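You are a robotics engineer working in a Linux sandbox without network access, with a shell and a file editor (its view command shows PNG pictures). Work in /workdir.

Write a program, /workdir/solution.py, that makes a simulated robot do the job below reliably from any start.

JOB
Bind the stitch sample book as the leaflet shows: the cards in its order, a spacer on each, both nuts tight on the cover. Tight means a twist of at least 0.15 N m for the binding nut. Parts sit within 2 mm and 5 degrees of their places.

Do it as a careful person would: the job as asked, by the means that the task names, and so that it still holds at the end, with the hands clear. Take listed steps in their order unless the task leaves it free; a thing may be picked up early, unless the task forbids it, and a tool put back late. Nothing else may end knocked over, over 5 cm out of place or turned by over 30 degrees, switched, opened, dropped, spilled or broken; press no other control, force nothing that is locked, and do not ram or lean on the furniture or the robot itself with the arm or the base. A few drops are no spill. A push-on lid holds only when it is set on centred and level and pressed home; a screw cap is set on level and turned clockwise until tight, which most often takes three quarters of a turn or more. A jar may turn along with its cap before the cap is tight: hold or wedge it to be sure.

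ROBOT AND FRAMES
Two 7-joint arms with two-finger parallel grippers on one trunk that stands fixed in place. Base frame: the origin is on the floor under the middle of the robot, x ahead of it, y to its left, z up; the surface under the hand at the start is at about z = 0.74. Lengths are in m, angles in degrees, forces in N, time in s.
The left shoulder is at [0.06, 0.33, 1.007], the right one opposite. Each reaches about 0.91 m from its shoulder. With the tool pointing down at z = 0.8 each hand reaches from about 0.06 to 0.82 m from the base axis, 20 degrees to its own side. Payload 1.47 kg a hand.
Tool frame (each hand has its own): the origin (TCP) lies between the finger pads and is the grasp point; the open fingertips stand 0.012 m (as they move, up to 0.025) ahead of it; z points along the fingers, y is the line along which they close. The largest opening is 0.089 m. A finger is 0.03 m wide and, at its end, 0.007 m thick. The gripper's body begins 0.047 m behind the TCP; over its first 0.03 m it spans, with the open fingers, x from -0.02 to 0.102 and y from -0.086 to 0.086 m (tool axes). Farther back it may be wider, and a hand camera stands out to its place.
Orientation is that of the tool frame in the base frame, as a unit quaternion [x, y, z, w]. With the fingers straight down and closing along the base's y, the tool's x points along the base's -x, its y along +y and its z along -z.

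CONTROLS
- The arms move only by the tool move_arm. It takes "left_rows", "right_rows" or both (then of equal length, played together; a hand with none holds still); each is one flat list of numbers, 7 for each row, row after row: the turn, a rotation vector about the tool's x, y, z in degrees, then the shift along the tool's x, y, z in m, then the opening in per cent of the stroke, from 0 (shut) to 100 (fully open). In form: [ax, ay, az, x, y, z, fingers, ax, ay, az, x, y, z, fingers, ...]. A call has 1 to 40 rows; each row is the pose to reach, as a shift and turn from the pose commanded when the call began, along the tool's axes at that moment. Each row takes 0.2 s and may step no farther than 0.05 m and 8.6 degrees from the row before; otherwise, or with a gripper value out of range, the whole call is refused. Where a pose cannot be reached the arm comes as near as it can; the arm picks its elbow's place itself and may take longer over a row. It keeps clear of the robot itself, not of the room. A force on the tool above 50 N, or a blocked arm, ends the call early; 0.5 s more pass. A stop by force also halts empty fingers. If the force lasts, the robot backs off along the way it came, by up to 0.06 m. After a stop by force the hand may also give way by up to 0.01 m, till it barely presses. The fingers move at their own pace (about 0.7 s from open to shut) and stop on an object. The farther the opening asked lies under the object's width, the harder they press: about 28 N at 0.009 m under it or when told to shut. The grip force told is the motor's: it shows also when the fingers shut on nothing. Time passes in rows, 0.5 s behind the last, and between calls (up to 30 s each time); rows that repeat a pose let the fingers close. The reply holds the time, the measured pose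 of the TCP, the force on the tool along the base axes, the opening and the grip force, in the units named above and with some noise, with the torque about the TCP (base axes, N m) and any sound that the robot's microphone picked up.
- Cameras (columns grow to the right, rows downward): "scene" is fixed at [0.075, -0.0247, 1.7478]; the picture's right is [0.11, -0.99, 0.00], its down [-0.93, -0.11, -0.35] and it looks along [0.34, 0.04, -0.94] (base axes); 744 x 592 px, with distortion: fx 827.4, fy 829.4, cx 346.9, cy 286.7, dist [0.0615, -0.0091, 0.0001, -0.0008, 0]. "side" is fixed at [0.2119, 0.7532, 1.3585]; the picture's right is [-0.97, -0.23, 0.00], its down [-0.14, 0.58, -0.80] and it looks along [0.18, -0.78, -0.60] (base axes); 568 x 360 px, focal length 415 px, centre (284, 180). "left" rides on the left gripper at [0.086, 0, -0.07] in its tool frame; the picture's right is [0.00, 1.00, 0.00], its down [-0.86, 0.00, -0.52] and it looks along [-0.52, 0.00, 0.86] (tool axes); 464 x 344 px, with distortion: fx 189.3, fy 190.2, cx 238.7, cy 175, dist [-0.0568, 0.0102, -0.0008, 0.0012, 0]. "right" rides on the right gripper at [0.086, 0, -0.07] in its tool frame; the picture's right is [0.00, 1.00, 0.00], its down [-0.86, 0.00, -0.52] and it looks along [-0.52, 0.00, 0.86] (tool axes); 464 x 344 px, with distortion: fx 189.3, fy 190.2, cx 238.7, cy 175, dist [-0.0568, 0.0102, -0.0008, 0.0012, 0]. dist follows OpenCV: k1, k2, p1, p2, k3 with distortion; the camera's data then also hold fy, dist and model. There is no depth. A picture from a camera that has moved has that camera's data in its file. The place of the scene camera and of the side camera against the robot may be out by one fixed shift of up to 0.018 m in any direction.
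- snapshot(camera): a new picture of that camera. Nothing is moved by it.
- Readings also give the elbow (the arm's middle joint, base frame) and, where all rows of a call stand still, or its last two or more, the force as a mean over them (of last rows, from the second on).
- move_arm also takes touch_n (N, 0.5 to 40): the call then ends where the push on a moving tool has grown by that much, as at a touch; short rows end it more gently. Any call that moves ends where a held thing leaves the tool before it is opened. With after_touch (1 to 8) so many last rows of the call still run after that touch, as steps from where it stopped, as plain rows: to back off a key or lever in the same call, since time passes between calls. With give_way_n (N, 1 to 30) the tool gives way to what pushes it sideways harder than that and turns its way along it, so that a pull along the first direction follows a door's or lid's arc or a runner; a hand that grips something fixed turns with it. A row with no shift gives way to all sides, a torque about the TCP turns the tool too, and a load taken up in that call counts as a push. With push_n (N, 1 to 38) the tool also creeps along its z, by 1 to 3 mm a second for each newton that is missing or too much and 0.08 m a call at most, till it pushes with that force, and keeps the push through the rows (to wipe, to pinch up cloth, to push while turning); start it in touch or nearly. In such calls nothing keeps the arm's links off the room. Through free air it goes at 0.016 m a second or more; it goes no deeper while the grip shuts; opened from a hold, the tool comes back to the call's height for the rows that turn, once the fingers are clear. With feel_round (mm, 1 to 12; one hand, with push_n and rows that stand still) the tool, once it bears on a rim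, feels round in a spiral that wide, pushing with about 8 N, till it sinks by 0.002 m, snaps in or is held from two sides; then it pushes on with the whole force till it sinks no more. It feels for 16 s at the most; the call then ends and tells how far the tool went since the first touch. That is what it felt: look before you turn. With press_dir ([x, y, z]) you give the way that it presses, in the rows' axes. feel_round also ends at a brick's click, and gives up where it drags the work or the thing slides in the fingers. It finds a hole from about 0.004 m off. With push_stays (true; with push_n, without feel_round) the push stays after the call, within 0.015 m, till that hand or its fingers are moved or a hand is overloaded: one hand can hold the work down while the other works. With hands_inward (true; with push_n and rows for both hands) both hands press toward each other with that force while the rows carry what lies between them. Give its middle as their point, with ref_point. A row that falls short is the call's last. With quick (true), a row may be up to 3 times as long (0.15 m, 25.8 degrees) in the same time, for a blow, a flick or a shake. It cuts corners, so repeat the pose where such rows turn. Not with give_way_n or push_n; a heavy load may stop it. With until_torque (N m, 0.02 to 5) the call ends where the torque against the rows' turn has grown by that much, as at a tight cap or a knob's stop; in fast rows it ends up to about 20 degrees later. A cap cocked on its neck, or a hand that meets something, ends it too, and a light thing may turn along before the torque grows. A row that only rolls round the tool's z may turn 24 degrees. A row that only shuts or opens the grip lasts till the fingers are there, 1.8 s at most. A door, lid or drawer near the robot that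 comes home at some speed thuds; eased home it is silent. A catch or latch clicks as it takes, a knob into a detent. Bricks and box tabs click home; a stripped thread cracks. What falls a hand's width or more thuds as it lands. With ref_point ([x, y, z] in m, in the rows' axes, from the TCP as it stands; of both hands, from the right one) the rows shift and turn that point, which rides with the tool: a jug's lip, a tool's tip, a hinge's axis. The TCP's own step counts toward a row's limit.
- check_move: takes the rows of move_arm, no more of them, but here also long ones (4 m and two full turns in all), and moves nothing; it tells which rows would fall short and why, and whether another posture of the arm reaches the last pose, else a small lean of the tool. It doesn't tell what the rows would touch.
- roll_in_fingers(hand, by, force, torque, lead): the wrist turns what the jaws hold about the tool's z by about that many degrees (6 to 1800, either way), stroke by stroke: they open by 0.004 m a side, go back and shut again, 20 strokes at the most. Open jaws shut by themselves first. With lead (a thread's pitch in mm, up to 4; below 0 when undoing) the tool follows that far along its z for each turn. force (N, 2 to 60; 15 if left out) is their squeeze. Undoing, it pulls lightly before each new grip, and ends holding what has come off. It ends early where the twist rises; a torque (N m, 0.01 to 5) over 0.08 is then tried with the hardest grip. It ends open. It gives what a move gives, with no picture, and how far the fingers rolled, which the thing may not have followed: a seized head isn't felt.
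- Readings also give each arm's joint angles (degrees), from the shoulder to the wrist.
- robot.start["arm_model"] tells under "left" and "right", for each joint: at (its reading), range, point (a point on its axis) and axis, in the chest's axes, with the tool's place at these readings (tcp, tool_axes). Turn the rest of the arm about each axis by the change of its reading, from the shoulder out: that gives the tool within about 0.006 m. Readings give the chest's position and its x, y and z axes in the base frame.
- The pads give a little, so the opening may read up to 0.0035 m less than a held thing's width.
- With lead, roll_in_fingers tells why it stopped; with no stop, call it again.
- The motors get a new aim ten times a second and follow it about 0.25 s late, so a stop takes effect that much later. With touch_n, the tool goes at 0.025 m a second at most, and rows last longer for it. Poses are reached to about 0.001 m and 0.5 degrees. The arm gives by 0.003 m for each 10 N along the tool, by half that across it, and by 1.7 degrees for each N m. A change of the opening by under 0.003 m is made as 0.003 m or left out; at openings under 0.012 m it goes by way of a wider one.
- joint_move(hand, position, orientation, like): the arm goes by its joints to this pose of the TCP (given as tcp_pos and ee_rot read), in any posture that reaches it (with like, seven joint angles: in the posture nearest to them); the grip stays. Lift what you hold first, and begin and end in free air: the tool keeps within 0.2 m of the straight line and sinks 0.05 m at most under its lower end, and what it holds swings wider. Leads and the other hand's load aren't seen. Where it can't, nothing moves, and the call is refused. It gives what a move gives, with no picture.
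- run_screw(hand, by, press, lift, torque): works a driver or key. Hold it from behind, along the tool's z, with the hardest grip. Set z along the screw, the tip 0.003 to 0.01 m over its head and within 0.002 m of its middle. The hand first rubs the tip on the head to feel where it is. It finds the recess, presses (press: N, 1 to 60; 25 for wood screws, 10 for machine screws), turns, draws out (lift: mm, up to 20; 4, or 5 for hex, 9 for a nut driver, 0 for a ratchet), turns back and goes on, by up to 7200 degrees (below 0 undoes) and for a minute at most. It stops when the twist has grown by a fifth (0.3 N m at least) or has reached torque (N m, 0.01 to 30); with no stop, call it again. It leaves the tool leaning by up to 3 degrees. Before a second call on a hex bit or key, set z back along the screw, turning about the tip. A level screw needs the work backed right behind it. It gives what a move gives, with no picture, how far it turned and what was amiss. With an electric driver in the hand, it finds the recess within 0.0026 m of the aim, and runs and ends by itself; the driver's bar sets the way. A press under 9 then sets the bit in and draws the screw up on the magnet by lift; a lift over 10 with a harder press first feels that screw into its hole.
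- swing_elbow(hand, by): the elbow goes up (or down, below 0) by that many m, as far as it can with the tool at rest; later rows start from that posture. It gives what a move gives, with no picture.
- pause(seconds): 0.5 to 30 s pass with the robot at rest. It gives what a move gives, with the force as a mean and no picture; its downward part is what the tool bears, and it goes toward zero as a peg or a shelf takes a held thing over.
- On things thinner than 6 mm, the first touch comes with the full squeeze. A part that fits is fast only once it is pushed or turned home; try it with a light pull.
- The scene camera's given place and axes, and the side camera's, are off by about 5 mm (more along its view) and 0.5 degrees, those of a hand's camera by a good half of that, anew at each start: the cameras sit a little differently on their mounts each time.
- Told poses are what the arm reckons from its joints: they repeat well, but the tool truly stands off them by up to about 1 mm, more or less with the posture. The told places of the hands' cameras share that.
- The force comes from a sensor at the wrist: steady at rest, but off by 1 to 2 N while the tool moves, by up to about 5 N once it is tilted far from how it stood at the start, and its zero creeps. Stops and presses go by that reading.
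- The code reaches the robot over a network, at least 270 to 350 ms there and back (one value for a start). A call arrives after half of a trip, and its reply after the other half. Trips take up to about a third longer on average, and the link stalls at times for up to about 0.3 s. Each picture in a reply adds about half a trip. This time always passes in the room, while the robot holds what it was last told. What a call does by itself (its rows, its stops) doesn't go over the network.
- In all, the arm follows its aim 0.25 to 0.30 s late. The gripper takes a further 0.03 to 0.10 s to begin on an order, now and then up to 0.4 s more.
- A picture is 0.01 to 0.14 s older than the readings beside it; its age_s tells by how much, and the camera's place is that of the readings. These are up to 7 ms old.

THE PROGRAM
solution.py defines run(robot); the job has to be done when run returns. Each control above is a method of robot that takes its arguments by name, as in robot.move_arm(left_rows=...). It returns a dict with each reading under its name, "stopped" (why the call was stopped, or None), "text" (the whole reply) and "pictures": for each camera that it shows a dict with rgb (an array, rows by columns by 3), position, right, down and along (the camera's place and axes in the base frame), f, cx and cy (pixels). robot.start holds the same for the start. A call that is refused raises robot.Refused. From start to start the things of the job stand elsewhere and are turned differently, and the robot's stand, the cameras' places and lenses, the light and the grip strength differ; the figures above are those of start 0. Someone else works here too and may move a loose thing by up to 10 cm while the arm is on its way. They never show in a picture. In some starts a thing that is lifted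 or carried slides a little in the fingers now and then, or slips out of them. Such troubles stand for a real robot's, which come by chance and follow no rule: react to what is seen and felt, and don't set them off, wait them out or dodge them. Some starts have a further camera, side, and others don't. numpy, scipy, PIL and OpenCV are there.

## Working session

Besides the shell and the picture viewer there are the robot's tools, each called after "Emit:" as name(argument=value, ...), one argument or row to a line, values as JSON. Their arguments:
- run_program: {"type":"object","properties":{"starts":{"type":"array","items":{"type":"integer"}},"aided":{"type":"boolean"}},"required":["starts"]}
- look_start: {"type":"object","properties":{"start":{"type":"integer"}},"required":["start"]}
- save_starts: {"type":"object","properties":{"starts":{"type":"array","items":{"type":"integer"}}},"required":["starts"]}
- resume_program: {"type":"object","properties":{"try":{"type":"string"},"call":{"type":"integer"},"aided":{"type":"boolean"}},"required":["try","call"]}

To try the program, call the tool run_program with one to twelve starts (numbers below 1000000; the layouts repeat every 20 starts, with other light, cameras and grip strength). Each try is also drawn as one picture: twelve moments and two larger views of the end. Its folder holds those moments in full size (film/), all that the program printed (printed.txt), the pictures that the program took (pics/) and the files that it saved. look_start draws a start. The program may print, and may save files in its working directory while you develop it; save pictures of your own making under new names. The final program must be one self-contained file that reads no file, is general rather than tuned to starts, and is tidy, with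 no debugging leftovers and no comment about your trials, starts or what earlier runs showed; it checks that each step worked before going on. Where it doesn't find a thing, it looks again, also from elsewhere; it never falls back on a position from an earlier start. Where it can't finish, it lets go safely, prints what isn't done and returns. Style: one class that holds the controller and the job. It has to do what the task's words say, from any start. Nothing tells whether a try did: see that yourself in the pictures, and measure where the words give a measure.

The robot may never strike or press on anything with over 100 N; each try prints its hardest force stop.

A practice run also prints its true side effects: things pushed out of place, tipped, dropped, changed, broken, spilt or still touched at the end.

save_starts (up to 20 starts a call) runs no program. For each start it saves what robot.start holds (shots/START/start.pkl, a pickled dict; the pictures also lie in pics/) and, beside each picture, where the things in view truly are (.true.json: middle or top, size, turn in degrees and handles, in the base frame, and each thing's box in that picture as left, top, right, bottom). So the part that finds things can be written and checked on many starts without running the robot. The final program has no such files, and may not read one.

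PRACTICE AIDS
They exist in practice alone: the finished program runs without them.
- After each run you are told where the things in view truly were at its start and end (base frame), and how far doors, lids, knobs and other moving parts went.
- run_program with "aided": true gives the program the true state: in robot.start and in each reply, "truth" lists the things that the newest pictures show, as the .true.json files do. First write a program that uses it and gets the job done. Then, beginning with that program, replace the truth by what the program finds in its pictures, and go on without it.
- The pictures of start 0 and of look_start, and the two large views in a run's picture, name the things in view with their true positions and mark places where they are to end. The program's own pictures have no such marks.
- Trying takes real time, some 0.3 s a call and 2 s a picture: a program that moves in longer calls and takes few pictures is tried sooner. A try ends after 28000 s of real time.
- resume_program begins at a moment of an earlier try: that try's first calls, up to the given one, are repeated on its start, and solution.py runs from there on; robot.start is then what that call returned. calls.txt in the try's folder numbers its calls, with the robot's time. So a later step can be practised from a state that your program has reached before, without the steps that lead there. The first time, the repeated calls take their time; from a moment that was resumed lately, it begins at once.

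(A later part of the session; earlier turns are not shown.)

```bash
cd /workdir; sed -n 420,730p src/c_job.py
```

```text
        for view in itertools.chain(views, self.outlooks()):
            found = best(find_flat([view], BACK, (0.5, 0.0, self.book[2, 3]), 0.45, 14))
            if found and found.support > 0.7:
                self.book = levelled(slid(view, found.pose, self.book[2, 3]))
                return
        raise RuntimeError('the back cover is nowhere to be seen')

    def nearer_hand(self, pose):
        return min(HANDS, key=lambda hand: np.linalg.norm(self.arms[hand].shoulder - pose[:3, 3]))

    def leaflet_views(self, views):
        """Pictures of the leaflet from in front of it, by either hand and from more than one distance."""
        foot = shift(*self.book[:3, 3] + (0.14, 0, -TABLE_DEPTH)) @ turn('z', -90)
        for view in views:
            found = find_leaflet(view, foot)
            if found.support > 0.75:
                self.leaflet = found.pose
                break
        hands = sorted(HANDS, key=lambda hand: hand != self.nearer_hand(foot))
        for distance, hand in itertools.product((0.27, 0.34), hands):
            self.use(hand)
            sheet = foot @ LEAFLET_SLOPE if self.leaflet is None else self.leaflet
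            camera = sheet @ shift(-0.03 * HANDS[hand], 0.27) @ turn('x', 8) @ shift(z=distance) @ turn('y', 180)
            self.arm.gap = STROKE
            self.travel(self.within_reach(hand, camera @ inverse(self.arm.camera)))
            view = self.look()
            found = find_leaflet(view, foot)
            note('leaflet', found.support, untwist(inverse(sheet) @ found.pose))  # DEV
            if found.support > 0.55:
                self.leaflet = found.pose
                yield view

    def read_leaflet(self, views):
        """The cards' tints in the leaflet's order."""
        for view in self.leaflet_views(views):
            for earlier, shape in itertools.product(views, (CARD, COVER, SPACER)):
                self.survey([earlier], shape)
            cards = self.seek(CARD, None, SAMPLES)
            if len(cards) < SAMPLES:
                raise RuntimeError('a card is nowhere to be seen')
            order = read_order(view, self.leaflet, np.array([card.tint for card in cards]))
            if order is not None:
                return order
        raise RuntimeError('the leaflet could not be read')

    def book_views(self, hand):
        """Three pictures of the back cover with the hand turned three ways, and its pose by each of them."""
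        for lift in (0, 0.02, 0.04):
            views, poses = [], []
            for yaw, height in ((0, 0.09), (self.easy_yaw(hand), 0.12), (-165 * HANDS[hand], 0.09)):
                self.travel(self.within_reach(hand, shift(*self.book[:3, 3]) @ shift(z=height + lift) @ turn('z', yaw) @ DOWN))
                view = self.look()
                found = best(find_flat([self.uncluttered(view)], BACK, self.book[:3, 3], 0.12, 5))
                if not found:
                    break
                reverse = found.pose[:3, 0] @ self.book[:3, 0] < 0
                self.book = at_height(levelled(found.pose), self.book[2, 3]) @ turn('z', 180 * reverse)
                views.append(view)
                poses.append(found.pose @ turn('z', 180 * reverse))
            else:
                return views, poses
        raise RuntimeError('the back cover does not show from close by')

    def align(self, views):
        """Finds the fixed shift between the arm's readings and its camera's told places, and moves the views by it."""
        slopes = np.vstack([np.hstack([view.tool[:3, :3], np.eye(3)[:, :2]]) for view in views])
        misses = np.concatenate([(view.reading - view.tool)[:3, 3] for view in views])
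        in_tool, level = np.split(np.linalg.lstsq(slopes, misses, rcond=None)[0], [3])
        note('aligned', in_tool * 1e3, level * 1e3)  # DEV
        self.arm.camera, self.arm.offset = shift(*-in_tool) @ self.arm.camera, shift(*level)
        for view in views:
            view.camera = self.arm.offset @ view.camera

    def calibrate(self, hand):
        """Finds where the book stands for this hand, and how its camera sits, by three looks and a touch."""
        self.use(hand)
        self.arm.gap = 0.05
        views, poses = self.book_views(hand)
        side = turn('z', 0 if posts_side(views, poses) > 0 else 180)
        self.align(views)
        rough = fit(views, BACK, self.book, (5, 5, 3, 0, 0, 1), (4, 0.4), (2, 2, 1.2, 0.8), poses)
        self.book = self.arm.book = rough.pose @ side
        height = self.touch([(x, -0.01, 0) for x in (0, 0.06, -0.06)], 2.5, (90, 270), 0.009)
        self.rise()
        self.use(hand)
        if abs(height) > 0.007:
            raise RuntimeError('the back cover was not felt where it was seen')
        exact = fit(views, BACK, shift(z=height) @ rough.pose, (3, 3, 0, 0, 0, 1), (4, 0.4), (2, 2, 1.2, 0.8), poses)
        note('calibrated', hand, rough.support, untwist(rough.pose), exact.support, untwist(exact.pose), untwist(exact.mount))  # DEV
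        if exact.support < 0.6:
            raise RuntimeError('the back cover could not be measured')
        self.arm.mount = exact.mount
        self.book = self.arm.book = exact.pose @ side

    # ------------------------------------------------------------ choosing a part and a grip

    def headroom(self, obstacles, tool, width):
        """How much deeper the fingers could go and still open round a width and shut on it."""
        x, y, z = carried(inverse(tool), obstacles).T
        outside = np.abs(y) - width / 2 - JAW_ROOM
        setback = np.interp(outside, (0.0085, 0.009, 0.016, 0.03), (0, 0.018, 0.03, 0.06))
        near = (np.abs(x) < 0.017) & (outside > -JAW_ROOM - 0.001) & (outside < 0.05)
        span = width / 2 + JAW_ROOM + 0.007
        tips = carried(tool, box((-0.015, 0.015), (-span, span), (fingertip(width),)))
        return min((z + setback - fingertip(width))[near].min(initial=1), (tips[:, 2] - self.floor(tips)).min())

    def seats(self):
        """The poses in which the next flat part may lie on the posts."""
        seat = self.seat(self.layers)
        return [seat, seat @ turn('z', 180)] if LAYERS[self.layers] is SPACER else [seat]

    def over_post(self, hand):
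        """The tool's pose that grips the next nut on its seat."""
        return shift(*self.nut_seat(len(self.fastened))[:3, 3]) @ turn('z', self.easy_yaw(hand)) @ inverse(NUT_GRIP)

    def placeable(self, hand, part, tool):
        if part.shape is NUT:
            return self.feasible(hand, self.over_post(hand))
        return any(self.feasible(hand, seat @ inverse(part.pose) @ tool) for seat in self.seats())

    def plan(self, part):
        """The best hand and grip for a part. Strays come cheap, most of all near the book, and covered parts dear."""
        shape, obstacles = part.shape, self.obstacles(part)
        obstacles = obstacles[np.linalg.norm(obstacles[:, :2] - part.pose[:2, 3], axis=1) < 0.15]
        x, y, z = carried(inverse(part.pose), obstacles).T
        covered = ((np.abs(x) < shape.length / 2) & (np.abs(y) < shape.width / 2) & (z > 0.002)).any()
        urgency = part.stray * (9 if apart(part.pose, self.book) < 0.09 else 2) - 3 * covered
        grasps = nut_grasps(part) if shape is NUT else flat_grasps(part, 0.006 if self.layers < len(LAYERS) - 2 else 0.0045)
        chosen = SimpleNamespace(cost=np.inf)
        for grasp in sorted(grasps, key=lambda grasp: grasp.cost):
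            if grasp.cost - urgency > chosen.cost:
                break
            lack = max(0.0, 0.0004 - self.headroom(obstacles, grasp.pose, grasp.width))
            pose = grasp.pose @ shift(z=-min(lack, grasp.spare))
            failures = sum(0.3 * (apart(pose, miss) < 0.08) + 0.4 * (apart(pose, miss) < 0.008 and askew(pose, miss) < 9)
                           for miss in self.misses)
            for hand in HANDS:
                feasible, awkward = self.feasible(hand, pose), grasp.awkward or not self.placeable(hand, part, pose)
                cost = (grasp.cost + 100 * lack + 3 * (lack > grasp.spare) + failures + awkward + 20 * (not feasible) - urgency
                        + np.linalg.norm(pose[:3, 3] - self.arms[hand].shoulder) + 0.1 * (hand != self.hand)
                        + abs(wrapped(yaw_of(pose) - self.easy_yaw(hand))) / 900)
                chosen = cheapest([chosen, SimpleNamespace(
                    part=part, hand=hand, pose=pose, width=grasp.width, cost=cost, awkward=awkward, feasible=feasible,
                    shallow=lack > 0.002, blocked=lack > grasp.spare)])
        return chosen

    def inspect(self, plan):
        """Looks at a part from close above, from three sides unless it should be on its rests.
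        Gives the parts of its shape that were seen well enough to grip them."""
        part, shape = plan.part, plan.part.shape
        self.forget(part)
        if shape is not NUT and not part.stray:
            self.arm.gap = shape.width + 0.02
            fits = self.survey([self.look_from(at_height(plan.pose, self.travel_height()))], shape, part.pose, slack=0.0023)
            return [found for found in fits if not found.stray and apart(found.pose, part.pose) < 0.03]
        self.arm.gap = STROKE
        if shape is NUT:
            height, yaw, places = 0.1, self.easy_yaw(self.hand), ((-36, 0), (-71, -45), (-71, 45))
        else:
            height, yaw, places = 0.125, yaw_of(plan.pose), ((20, 0), (-30, -60), (-30, 60))
        hover = shift(*part.pose[:2, 3], self.book[2, 3] + height) @ turn('z', yaw) @ DOWN
        views = [self.look_from(hover @ shift(x * MM, y * MM)) for x, y in places]
        for other in (CARD, COVER, SPACER, NUT):
            if other is not shape and self.known(other):
                self.survey(views[:1], other, part.pose)
        fits = self.survey(views, shape, part.pose, True, 0.004 if shape is NUT else 0.002)
        return [found for found in fits if apart(found.pose, part.pose) < (0.05 if shape is NUT else 0.12)]

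    def locate(self, shape, colour, count):
        """Chooses a part of a kind and looks at it. Gives the plan to take it, or None if that needs another look."""
        plan = cheapest(map(self.plan, self.seek(shape, colour, count)))
        self.use(plan.hand)
        fresh, plans = self.inspect(plan), []
        for part in fresh:
            if not part.stray:
                self.fixtures = np.vstack([self.fixtures, *(carried(inverse(self.book) @ part.pose, rest) for rest in shape.rests)])
        for plan in map(self.plan, self.known(shape, colour)):
            plan.ready = plan.hand == self.hand and any(plan.part is part for part in fresh)
            plan.cost -= 0.25 * plan.ready
            plans.append(plan)
        plan = cheapest(plans)
        note('plan', plan and (plan.hand, plan.ready, plan.part.stray, plan.cost, 'A' * bool(plan.awkward) + 'S' * bool(plan.shallow) + 'B' * bool(plan.blocked) + '!' * (not plan.feasible), untwist(inverse(plan.part.pose) @ plan.pose @ DOWN)))  # DEV
        if plan and not plan.feasible and plan.ready:
            raise RuntimeError(f'a {shape.name} lies out of reach')
        return plan if plan and plan.ready else None

    # ------------------------------------------------------------ picking up and putting down

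    def reach_round(self, plan):
        """Brings the open fingers down round a part; where it lies low, they feel for what it lies on."""
        self.arm.gap = plan.width + 2 * JAW_ROOM
        top = body(plan.part.shape, plan.part.pose)[:, 2].max()
        if not self.travel(at_height(plan.pose, max(self.travel_height(), top + 0.04))):
            return False
        if not plan.shallow:
            return self.lower(plan.pose, 4, 0.005) < 0.0025
        advance = fingertip(plan.width) - fingertip(self.arm.gap)
        self.lower(shift(z=0.003) @ plan.pose, 4, 0.005)
        left = self.lower(shift(z=-advance - 0.0012) @ plan.pose, 3)
        return left < 0.003 and self.move(shift(z=left - 0.0009) @ plan.pose)

    def drag_way(self, part, tool):
        """The level shift that brings a flat part's middle clear of other things without running it into them."""
        shape, obstacles, options = part.shape, self.obstacles(part), []
        obstacles = obstacles[np.linalg.norm(obstacles[:, :2] - part.pose[:2, 3], axis=1) < 0.23]
        for place in box(steps(0.12, 0.02), steps(0.06, 0.02), (0,)):
            way = levelled(part.pose)[:3, :3] @ place
            end = shift(*way) @ levelled(part.pose)
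            along, across, _ = np.abs(carried(inverse(end), obstacles)).T
            crowd = ((along < 0.03) & (across < shape.width / 2 + 0.018)).sum()
            x, y, z = np.vstack([carried(inverse(part.pose), obstacles - way * share) for share in np.linspace(0.2, 1, 5)]).T
            hits = ((np.abs(x) < shape.length / 2) & (np.abs(y) < shape.width / 2) & (z > 0.002 - shape.height)).sum()
            cost = (min(crowd, 1) + crowd / 500 + min(hits, 1) + hits / 100 + 100 * np.ptp(self.floor(body(shape, end)))
                    + np.linalg.norm(way) + 20 * (not way.any() or not self.feasible(self.hand, shift(*way) @ tool)))
            options.append(SimpleNamespace(way=way, cost=cost))
        note('drag', cheapest(options).way * 1e3, cheapest(options).cost)  # DEV
        return cheapest(options).way

    def drag(self, plan):
        """Presses shut fingers on a flat part, toward its lower edge, and slides it to where there is more room."""
        part = plan.part
        spot = carried(part.pose, (0, -np.clip(3 * part.pose[2, 1], -0.5, 0.5) * part.shape.width / 2, 0))
        tool = shift(*spot) @ turn('z', yaw_of(plan.pose)) @ DOWN @ shift(z=-fingertip(0))
        way = self.drag_way(part, tool)
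        self.arm.gap = 0
        if self.travel(at_height(tool, max(self.travel_height(), tool[2, 3] + 0.03))):
            self.lower(shift(z=0.009) @ tool, 2.5, 0.005)
            if self.lower(shift(z=-0.008) @ tool, 2.5) < 0.017:
                start = shift(z=-0.0009) @ self.arm.aim
                self.move(start)
                self.move(shift(*way) @ start, step=0.005, touch_n=6)
                part.pose = shift(*self.arm.aim[:2, 3] - start[:2, 3]) @ part.pose

    def grip(self, plan):
        """Shuts the fingers on a part; tells whether it sits in them fit to go to its place."""
        part = plan.part
        self.fingers(max(0.0, plan.width - SQUEEZE))
        if plan.awkward and self.reading('grip_force') < 3:
            self.fingers(0)
        self.forget(part)
        self.held = SimpleNamespace(shape=part.shape, tint=part.tint, grip=inverse(self.measured(self.hand)) @ part.pose,
                                    gap=self.reading('finger_gap') if plan.awkward else plan.width - 0.001)
        if plan.awkward or part.shape is not NUT:
            return not plan.awkward
        x, _, z = self.held.grip[:3, 3]
        self.held.hole = shift(x, 0, z) @ DOWN
        well = self.nut_slip(self.look()) < 0.0025
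        self.held.grip = shift(x, self.held.hole[1, 3], z) @ DOWN
        return well

    def take(self, plan):
        """Grips a part and lifts it; tells whether it is held fit to go to its place.
        A flat one is dragged instead if it is hemmed in, and after every second miss."""
        misses = sum(apart(plan.pose, miss) < 0.07 for miss in self.misses)
        if plan.part.shape is not NUT and misses % 3 == (0 if plan.blocked else 2):
            self.drag(plan)
        elif self.reach_round(plan):
            well = self.grip(plan)
            if self.holds():
                self.rise()
            if not self.holds():
                self.misses.append(plan.pose)
            elif well:
                return True
            self.put_aside()
            return False
        plan.part.stray = True
        self.misses.append(plan.pose)
        self.rise()
        return False

    def let_go(self):
        """Opens the fingers, and notes where the part should be."""
        held, self.held = self.held, None
        self.loose.append(SimpleNamespace(shape=held.shape, tint=held.tint, pose=self.arm.aim @ held.grip, stray=True))
        self.fingers(held.shape.width + 2 * JAW_ROOM)

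    def free_place(self):
        """A tool pose that stands the held part on a clear patch of the board, leaning so that it falls the right way up."""
        shape, grip, obstacles, options = self.held.shape, self.held.grip, self.obstacles(), []
        if shape is NUT:
            lean = turn('y', np.clip(np.arcsin(grip[0, 2]) / DEG, -24, 24))
        else:
            lean = turn('x', np.copysign(25, -grip[1, 2]) if self.held.gap < 0.006 else 0)
        for x, y, yaw in itertools.product(steps(0.2, 0.02), np.arange(-0.16, 0.05, 0.04), range(0, 360, 90)):
            spot = self.book @ shift(x, y, -BOARD_DEPTH) @ turn('z', yaw)
            corners = body(shape, spot @ DOWN @ lean @ grip)
            tool = shift(*spot[:3, 3] - (*corners.mean(0)[:2], corners[:, 2].min())) @ spot @ DOWN @ lean
            along, across, _ = np.abs(carried(inverse(spot), obstacles)).T
            crowd = ((along < shape.length / 2 + 0.014) & (across < shape.width / 2 + 0.022)).sum()
            cost = (min(crowd, 1) + crowd / 500 + 500 * np.ptp(self.floor(body(shape, spot, 0.005)))
                    + 20 * (not self.feasible(self.hand, tool)) + apart(tool, self.arm.aim) + apart(tool, self.book)
                    + abs(self.wrist_at(self.hand, tool)) / 1500)
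            options.append(SimpleNamespace(pose=tool, cost=cost))
        return cheapest(options).pose

    def put_aside(self):
        """Lays the part down clear of the others if it is still in the fingers; else notes where it was lost."""
        if self.holds():
            self.rise()
            goal = self.free_place()
            note('aside', untwist(inverse(self.book) @ goal @ self.held.grip))  # DEV
            if self.travel(at_height(goal, max(self.travel_height(), goal[2, 3] + 0.03))):
                self.lower(shift(z=-0.008) @ goal, 3, 0.004)
        self.let_go()
        self.rise()

    # ------------------------------------------------------------ stacking

    def see_held(self, view):
        """Measures how the held flat part sits in the fingers, and gives its pose, or None if it is gone."""
```

```bash
cd /workdir; sed -n 730,1030p src/c_job.py; cat src/z_dev.py
```

```text
        """Measures how the held flat part sits in the fingers, and gives its pose, or None if it is gone."""
        shape, pose = self.held.shape, view.tool @ self.held.grip
        slack = (2, 1, 1, 0.5 if shape is SPACER else 1.5, 2, 1)
        found = fit([view], shape, pose, slack, reaches=(2, 1.5, 1, 0.8))
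        if found.support < 0.8:
            guesses = likeliest([view], shape, variations(pose, x=steps(30, 2), z=steps(4, 2), pitch=steps(30, 2)), 4)
            other = best(fit([view], shape, guess, slack, reaches=(2, 1.5, 1, 0.8)) for guess in guesses)
            found = other if other.support > found.support + 0.08 else found
        note('held', shape.name, round(found.support, 2), untwist(inverse(pose) @ found.pose), untwist(found.pose))  # DEV
        if found.support < 0.45 or not self.holds():
            return None
        self.held.grip = inverse(view.tool) @ found.pose
        return found.pose

    def tool_for(self, part_pose):
        return part_pose @ inverse(self.held.grip)

    def sight_book(self, view):
        """The book's pose by the corners of its jig, seen past the held part. If the board has moved, that is noted."""
        stack = body(CARD, self.book @ shift(z=(self.layers + 1) * CARD.height), 0.001, (self.layers + 1) * CARD.height)
        view = without(view, body(self.held.shape, view.tool @ self.held.grip, 0.001), stack)
        for reach, yaws in ((4.5, (0,)), (12, steps(3, 1))):
            guesses = variations(self.book, steps(reach, 1.5), steps(reach, 1.5), steps(4, 1), yaw=yaws)
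            found = best(fit([view], JIG, guess, (2, 2, 2, 0, 0, reach / 30), reaches=(1.5, 1.2, 0.8))
                         for guess in (self.book, *likeliest([view], JIG, guesses)))
            if found.support > 0.6:
                break
        note('jig', round(found.support, 2), untwist(inverse(self.book) @ found.pose))  # DEV
        if found.support > 0.6 and apart(found.pose, self.book) > 0.0012:
            moved = at_height(found.pose, self.book[2, 3]) @ inverse(self.book)
            for arm in self.arms.values():
                arm.book = moved @ arm.book
            self.book = self.arm.book
        return fit([view], JIG, self.book, (0.3, 0.3, 0, 0, 0, 0.05), reaches=(2, 1.2, 0.8)).pose

    def thread_on(self):
        """Brings the held part down the posts and lets it go; tells whether it got there."""
        shape = self.held.shape
        on_book = inverse(self.book) @ min(self.seats(), key=lambda seat: (
            not self.feasible(self.hand, self.tool_for(seat)), abs(self.wrist_at(self.hand, self.tool_for(seat)))))
        clear = POST_HEIGHT + shape.height - on_book[2, 3]
        for dx, dy in ((0, 0), (0, 0), (0, 1.2), (0, -1.2), (1.2, 0), (-1.2, 0)):
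            view = self.look_from(self.tool_for(self.book @ shift(0, -0.012, clear + 0.016) @ on_book))
            if self.see_held(view) is None or tilt_of(self.held.grip) > 22:
                break
            seat = self.sight_book(view) @ shift(dx * MM, dy * MM) @ on_book
            self.move(*(self.tool_for(shift(z=clear + gap) @ seat) for gap in (0.014, 0.005)), step=0.005)
            if self.holds() and self.descend(shift(z=clear - 0.0055) @ seat, 0.0015):
                pose = self.see_held(self.look())
                if pose is not None and tilt_of(pose) < 3 and pose[2, 3] < seat[2, 3] + clear - 0.003 and apart(pose, seat) < 0.003:
                    self.descend(shift(z=self.standoff(seat)) @ seat, 0.002)
                    self.let_go()
                    self.rise()
                    return True
            self.rise()
            if not self.holds():
                break
        self.put_aside()
        return False

    def descend(self, part_pose, tolerance):
        """Lowers the held part to a pose; a rub on the posts may take a second, firmer go."""
        goal = shift(z=part_pose[2, 3] - (self.arm.aim @ self.held.grip)[2, 3]) @ self.arm.aim
        return any(self.holds() and self.lower(goal, force) < tolerance for force in (3, 4, 6))

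    def standoff(self, seat):
        """How far over its seat the held part is when the fingertips meet what lies there."""
        shape = self.held.shape
        tips = carried(self.tool_for(seat), box((-0.015, 0.015), (0,), (fingertip(shape.width),)))
        return max(0.0, seat[2, 3] - (0 if shape is SPACER else shape.height) - tips[:, 2].min()) + 0.0003

    def on_posts(self, part):
        seat = self.seat(self.layers) @ shift(y=LAYERS[self.layers].spine - part.shape.spine)
        return apart(seat, part.pose) < 0.005 and askew(seat, part.pose) < 20

    def press_home(self):
        """Presses on the newest part beside the posts, rubbing it about if it hangs; tells whether it sits at its height."""
        for x in (0,) if self.layers < len(LAYERS) - 2 else (0.028, -0.028):
            top = (self.layers + 1) * CARD.height
            high = self.gauge((x, CARD.spine + 0.004, top), 4, [(post, CARD.spine + 0.0035, POST_HEIGHT) for post in POSTS])
            for _ in range(3):
                note('pressed', self.layers, x, high * 1e3)  # DEV
                if high < 0.001:
                    break
                bearing = shift(z=-0.0012) @ self.arm.aim
                self.move(*(shift(dx * MM, dy * MM) @ bearing for dx, dy in ((1, 1), (-1, 1), (-1, -1), (1, -1), (0, 0))), step=0.001)
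                high = self.lower(at_height(bearing, self.book[2, 3] + top + fingertip(0) - 0.004), 5) - 0.004
            self.rise()
            if abs(high) > 0.0014:
                return False
        return True

    def lay(self, colour):
        """Puts the next flat part on the posts."""
        shape = LAYERS[self.layers]
        count = SAMPLES - self.layers // 2 if shape is SPACER else 1
        for _ in range(ATTEMPTS):
            plan = self.locate(shape, colour, count)
            if plan and (self.on_posts(plan.part) and self.press_home()
                         or self.take(plan) and self.thread_on() and self.press_home()):
                self.loose = [part for part in self.loose if not self.on_posts(part)]
                self.layers, self.misses = self.layers + 1, []
                return
        raise RuntimeError(f'a {shape.name} would not go onto the posts')

    # ------------------------------------------------------------ the nuts

    def nut_slip(self, view):
        """How far the held nut's hole is from where it was last known to be in the fingers."""
        before = view.tool @ self.held.hole
        found = find_hole(view, before) if self.holds() else None
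        note('nut', found is not None and untwist(inverse(before) @ found))  # DEV
        if found is None:
            return np.inf
        self.held.hole = inverse(view.tool) @ found
        return apart(before, found)

    def weigh(self):
        """The downward force on the tool at rest."""
        self.readings = self.robot.pause(seconds=1)
        note('weight', self.reading('wrist_force'))  # DEV
        return -self.reading('wrist_force')[2]

    def enters(self, goal):
        """Tries the held nut on a post's tip, first beside its hole and then with it; tells whether it went on.
        One that stays high may have caught all the same: then a light pull feels the book's weight."""
        beside = goal @ shift(y=0.0042)
        self.move(at_height(beside, self.arm.aim[2, 3]))
        self.move(shift(z=0.006) @ beside, step=0.005)
        tip = self.lower(shift(z=-0.005) @ beside, 3, 0.0012) - 0.005
        note('on tip', tip * 1e3)  # DEV
        above, deep = shift(z=tip + 0.0015), shift(z=tip - PILOT - 0.001)
        if tip < -0.004 or not self.move(above @ beside, above @ goal):
            return False
        free = self.weigh()
        if any(self.holds() and self.lower(deep @ goal, force, 0.0012) < 0.0025 for force in (3, 5)):
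            return True
        caught = self.move(above @ goal) and self.weigh() > free + 0.7
        if caught:
            self.lower(deep @ goal, 4, 0.0012)
        return caught

    def set_nut(self):
        """Sets the held nut on the next post's tip and lets it go. Gives the tool's pose round it on its seat, or None."""
        for dx, dy in ((0, 0), (0, 0), (-1.2, 0), (1.2, 0), (0, 1), (0, -1)):
            tool = self.over_post(self.hand)
            view = self.look_from(at_height(tool @ shift(x=-self.arm.camera[0, 3]), self.travel_height() + 0.008))
            if self.nut_slip(view) > 0.0005:
                break
            guess = at_height(shift(*tool[:3, 3]), self.book[2, 3] + POST_HEIGHT)
            tip = find_post(view, guess)
            note('post', tip is not None and untwist(inverse(guess) @ tip))  # DEV
            if tip is None:
                tip = self.sight_book(view) @ shift(POSTS[len(self.fastened)], COVER.spine, POST_HEIGHT)
            bottom = (tool @ self.held.grip @ shift(z=-NUT.height))[:3, 3]
            if self.enters(shift(*tip[:3, 3] - bottom) @ tool @ shift(dx * MM, dy * MM)):
                self.let_go()
                tool = shift(*tip[:2, 3] - tool[:2, 3]) @ tool
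                self.move(shift(z=POST_HEIGHT - PILOT - STACK_HEIGHT) @ tool)
                return tool
            self.rise()
        self.put_aside()
        return None

    def stroke(self, degrees, squeeze, sink=0.0, **options):
        """Winds the open hand back, grips the nut and turns it (clockwise above zero); tells whether a twist stopped it."""
        self.arm.gap, way = NUT.width + 0.012, np.sign(degrees)
        self.roll(way * min(168 - abs(degrees) - way * self.wrist(self.hand), -1.0))
        self.arm.gap = NUT.width - squeeze
        self.roll(degrees, sink + PITCH * degrees / 360, **options)
        note('stroke', self.wrist(self.hand), self.readings['stopped'])  # DEV
        return 'torque' in (self.readings['stopped'] or '')

    def has_nut(self):
        return abs(self.reading('finger_gap') - NUT.width) < 0.0038

    def tighten(self):
        """Turns the nut slowly with a firm grip; tells whether the twist came up to the mark."""
        return any(self.stroke(110, 0.012, rate=3, until_torque=TIGHT) for _ in range(4))

    def leave_nut(self):
        self.fingers(NUT.width + 0.016)
        self.rise()

    def regrip(self, tool):
        """Brings the open fingers round a nut that is on its post."""
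        self.arm.gap = NUT.width + 0.016
        self.travel(shift(z=0.014) @ tool)
        return self.lower(tool, 4, 0.004) < 0.002

    def screw_down(self, tool):
        """Runs the nut between the open fingers down and tightens it; tells whether it is tight on the cover.
        One that stays high is taken off again."""
        hand, tight = self.hand, False
        for count in range(12):
            tight = self.stroke(336, 0.006, 0.0008 * (count == 0), until_torque=0.1) and self.tighten()
            if tight or not self.has_nut():
                break
        there = self.has_nut()
        self.leave_nut()
        if not there:
            return False
        nut = inverse(self.book) @ tool @ NUT_GRIP
        high = self.gauge((*nut[:2, 3], STACK_HEIGHT + NUT.height), 3, [(0, COVER.spine, STACK_HEIGHT)])
        self.rise()
        note('nut height', high * 1e3, tight)  # DEV
        if tight and abs(high) < 0.0014:
            self.fastened.append((hand, inverse(self.book) @ tool))
            return True
        if high > -0.0014:
            self.unscrew(shift(z=high) @ tool, POST_HEIGHT - STACK_HEIGHT - high)
        return False

    def unscrew(self, tool, length):
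        """Undoes a nut that has this length of its post in it, and puts it aside."""
        self.loose = [part for part in self.loose if apart(part.pose, tool) > 0.01]
        stuck = not self.regrip(tool)
        for _ in range(int(max(0.0, length - PILOT) / PITCH * 1.2) + 2):
            stuck = stuck or self.stroke(-336, 0.012, until_torque=0.8)
        if stuck:
            raise RuntimeError('a nut is stuck on its post')
        self.held = SimpleNamespace(shape=NUT, tint=None, grip=NUT_GRIP, gap=NUT.width - 0.001)
        self.put_aside()

    def start_nut(self, plan):
        """Gets a nut onto the next post, unless it is there, and the open fingers round it. Gives what set_nut gives."""
        seat = self.nut_seat(len(self.fastened))
        high = plan.part.pose[2, 3] - seat[2, 3]
        if apart(plan.part.pose, seat) > 0.005 or high < -0.004:
            return self.set_nut() if self.take(plan) else None
        tool = shift(*plan.part.pose[:2, 3] - seat[:2, 3]) @ self.over_post(self.hand)
        if self.regrip(shift(z=np.clip(high, 0, POST_HEIGHT - PILOT - STACK_HEIGHT)) @ tool):
            return tool
        self.rise()
        return None

    def fasten(self):
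        """Puts a nut on the next post and tightens it."""
        for _ in range(ATTEMPTS):
            plan = self.locate(NUT, None, len(POSTS) - len(self.fastened))
            tool = self.start_nut(plan) if plan else None
            if tool is not None and self.screw_down(tool):
                self.loose, self.misses = [part for part in self.loose if apart(part.pose, tool) > 0.01], []
                return
        raise RuntimeError('a nut would not go down its post')

    def retighten(self):
        """Tries the first nut again, now that the second has drawn the stack together."""
        hand, tool = self.fastened[0]
        self.use(hand)
        if not (self.regrip(self.book @ tool) and self.tighten()):
            raise RuntimeError('the first nut did not come tight again')
        self.leave_nut()

    # ------------------------------------------------------------ the job

    def bind(self):
        views = [self.view_of(camera, self.readings['pictures'][camera]) for camera in ('scene', *HANDS)]
        self.find_book(views)
        self.to_do.pop(0)
        order = self.read_leaflet(views)
        self.to_do.pop(0)
        note('order', np.round(order, 2).tolist())  # DEV
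        for hand in self.hands():
            self.calibrate(hand)
        for view in views:
            self.survey([view], NUT)
        self.order = order  # DEV
        stage('ready', self)  # DEV
        for layer, shape in enumerate(LAYERS):
            self.lay(order[layer // 2] if shape is CARD else None)
            self.to_do.pop(0)
        stage('stacked', self)  # DEV
        for step in (self.fasten, self.fasten, self.retighten):
            step()
            self.to_do.pop(0)

    def clear_away(self):
        """Leaves nothing in the hand, and takes it out of the way."""
        if self.held:
            self.put_aside()
        if self.hand:
            self.fingers(min(STROKE, self.reading('finger_gap') + 0.012))
            self.rise()
            self.park()

    def run(self):
        try:
            self.bind()
        except (RuntimeError, self.robot.Refused) as trouble:
            print(f'Stopped because {trouble}. Not done: {", ".join(self.to_do)}.')
        else:
            print('The book is bound and both nuts are tight.')
        self.clear_away()


def run(robot):
    Binder(robot).run()


import pickle, time, traceback
T0 = time.time()
LOG = []
OUT = []
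real_print = print


def print(*a):
    OUT.append(' '.join(str(x) for x in a))


np.set_printoptions(precision=2, suppress=True, linewidth=200)


def fmt(x):
    if isinstance(x, np.ndarray) and x.shape == (6,):
        return '[%.1f %.1f %.1f | %.2f %.2f %.2f]' % (*(x[:3] * 1e3), *(x[3:] / DEG))
    if isinstance(x, (list, tuple)):
        return '(' + ' '.join(fmt(y) for y in x) + ')'
    if isinstance(x, float):
        return '%.4g' % x
    return str(x)


def note(tag, *a):
    if tag == 'play':
        s, n, e, o, astray = a
        r = s.readings
        extra = [l for l in r['text'].split('\n') if not l.startswith(('left_', 'right_', 'chest', 'clock', 'stopped', 'left joints', 'right joints'))]
        print('   #%d t%.0f w%.0f %s n%d %s y%.0f j%.0f e%s F%s Tz%.2f g%.1f/%.0f %s %s %s %s' % (
            CALLS[0], r['clock'], time.time() - T0, s.hand[0], n, fmt(tuple(s.reading('tcp_pos'))), yaw_of(s.arm.aim), s.wrist(s.hand), fmt(e),
            fmt(s.reading('wrist_force')), s.reading('ft_torque')[2], s.reading('finger_gap') * 1e3, s.reading('grip_force'),
            o or '', 'ASTRAY' if astray else '', (r['stopped'] or '').replace('the force on the tool changed by as much as was asked','TOUCH').split('; the commanded')[0][:110], [x[:150] for x in extra if x] or ''))
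    else:
        print(tag, *[fmt(x) for x in a])


def stage(name, binder):
    print('STAGE', name, binder.readings['clock'], round(time.time() - T0), CALLS[0])
    state = {k: v for k, v in vars(binder).items() if k != 'robot'}
    pickle.dump(state, open('state_%s.pkl' % name, 'wb'))
    if name == STOP_AT:
        raise RuntimeError('dev stop')


CALLS = [0]
DROP = []
make = Binder


class Spy:
    def __init__(self, robot):
        self._r, self.start, self.Refused, self.last = robot, robot.start, robot.Refused, robot.start

    def __getattr__(self, name):
        def call(**k):
            CALLS[0] += 1
            drop = name == 'move_arm' and DROP and DROP.pop()
            if drop:
                key = next(x for x in k if x.endswith('_rows'))
                rows = np.array(k[key]).reshape(-1, 7)
                at = int(drop * len(rows))
                rows[at:, 6] += 17
                k[key] = rows[:at + 3].ravel().tolist()
                print('INJECTED drop at row', at, 'of', len(rows))
            r = getattr(self._r, name)(**k)
            if drop:
                r['stopped'] = 'the held thing left the tool'
            if name == 'snapshot':
                print('   #%d PIC %d %s' % (CALLS[0], len(LOG), k['camera']))
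                LOG.append((len(LOG), k['camera'], dict(r), dict(self.last)))
            else:
                self.last = r
            return r
        return call


def run(robot):
    try:
        make(Spy(robot)).run()
    except Exception:
        print(traceback.format_exc())
    print('wall', time.time() - T0, 'epoch', T0)
    pickle.dump(LOG, open('log.pkl', 'wb'))
    open('trace.txt', 'w').write('\n'.join(OUT) + '\n')
    real_print('\n'.join((l[-500:] if l.startswith('Trace') else l[:160]) for l in OUT if l.startswith(('Stopped', 'The book', 'Traceback', 'wall', 'EXP'))))
```

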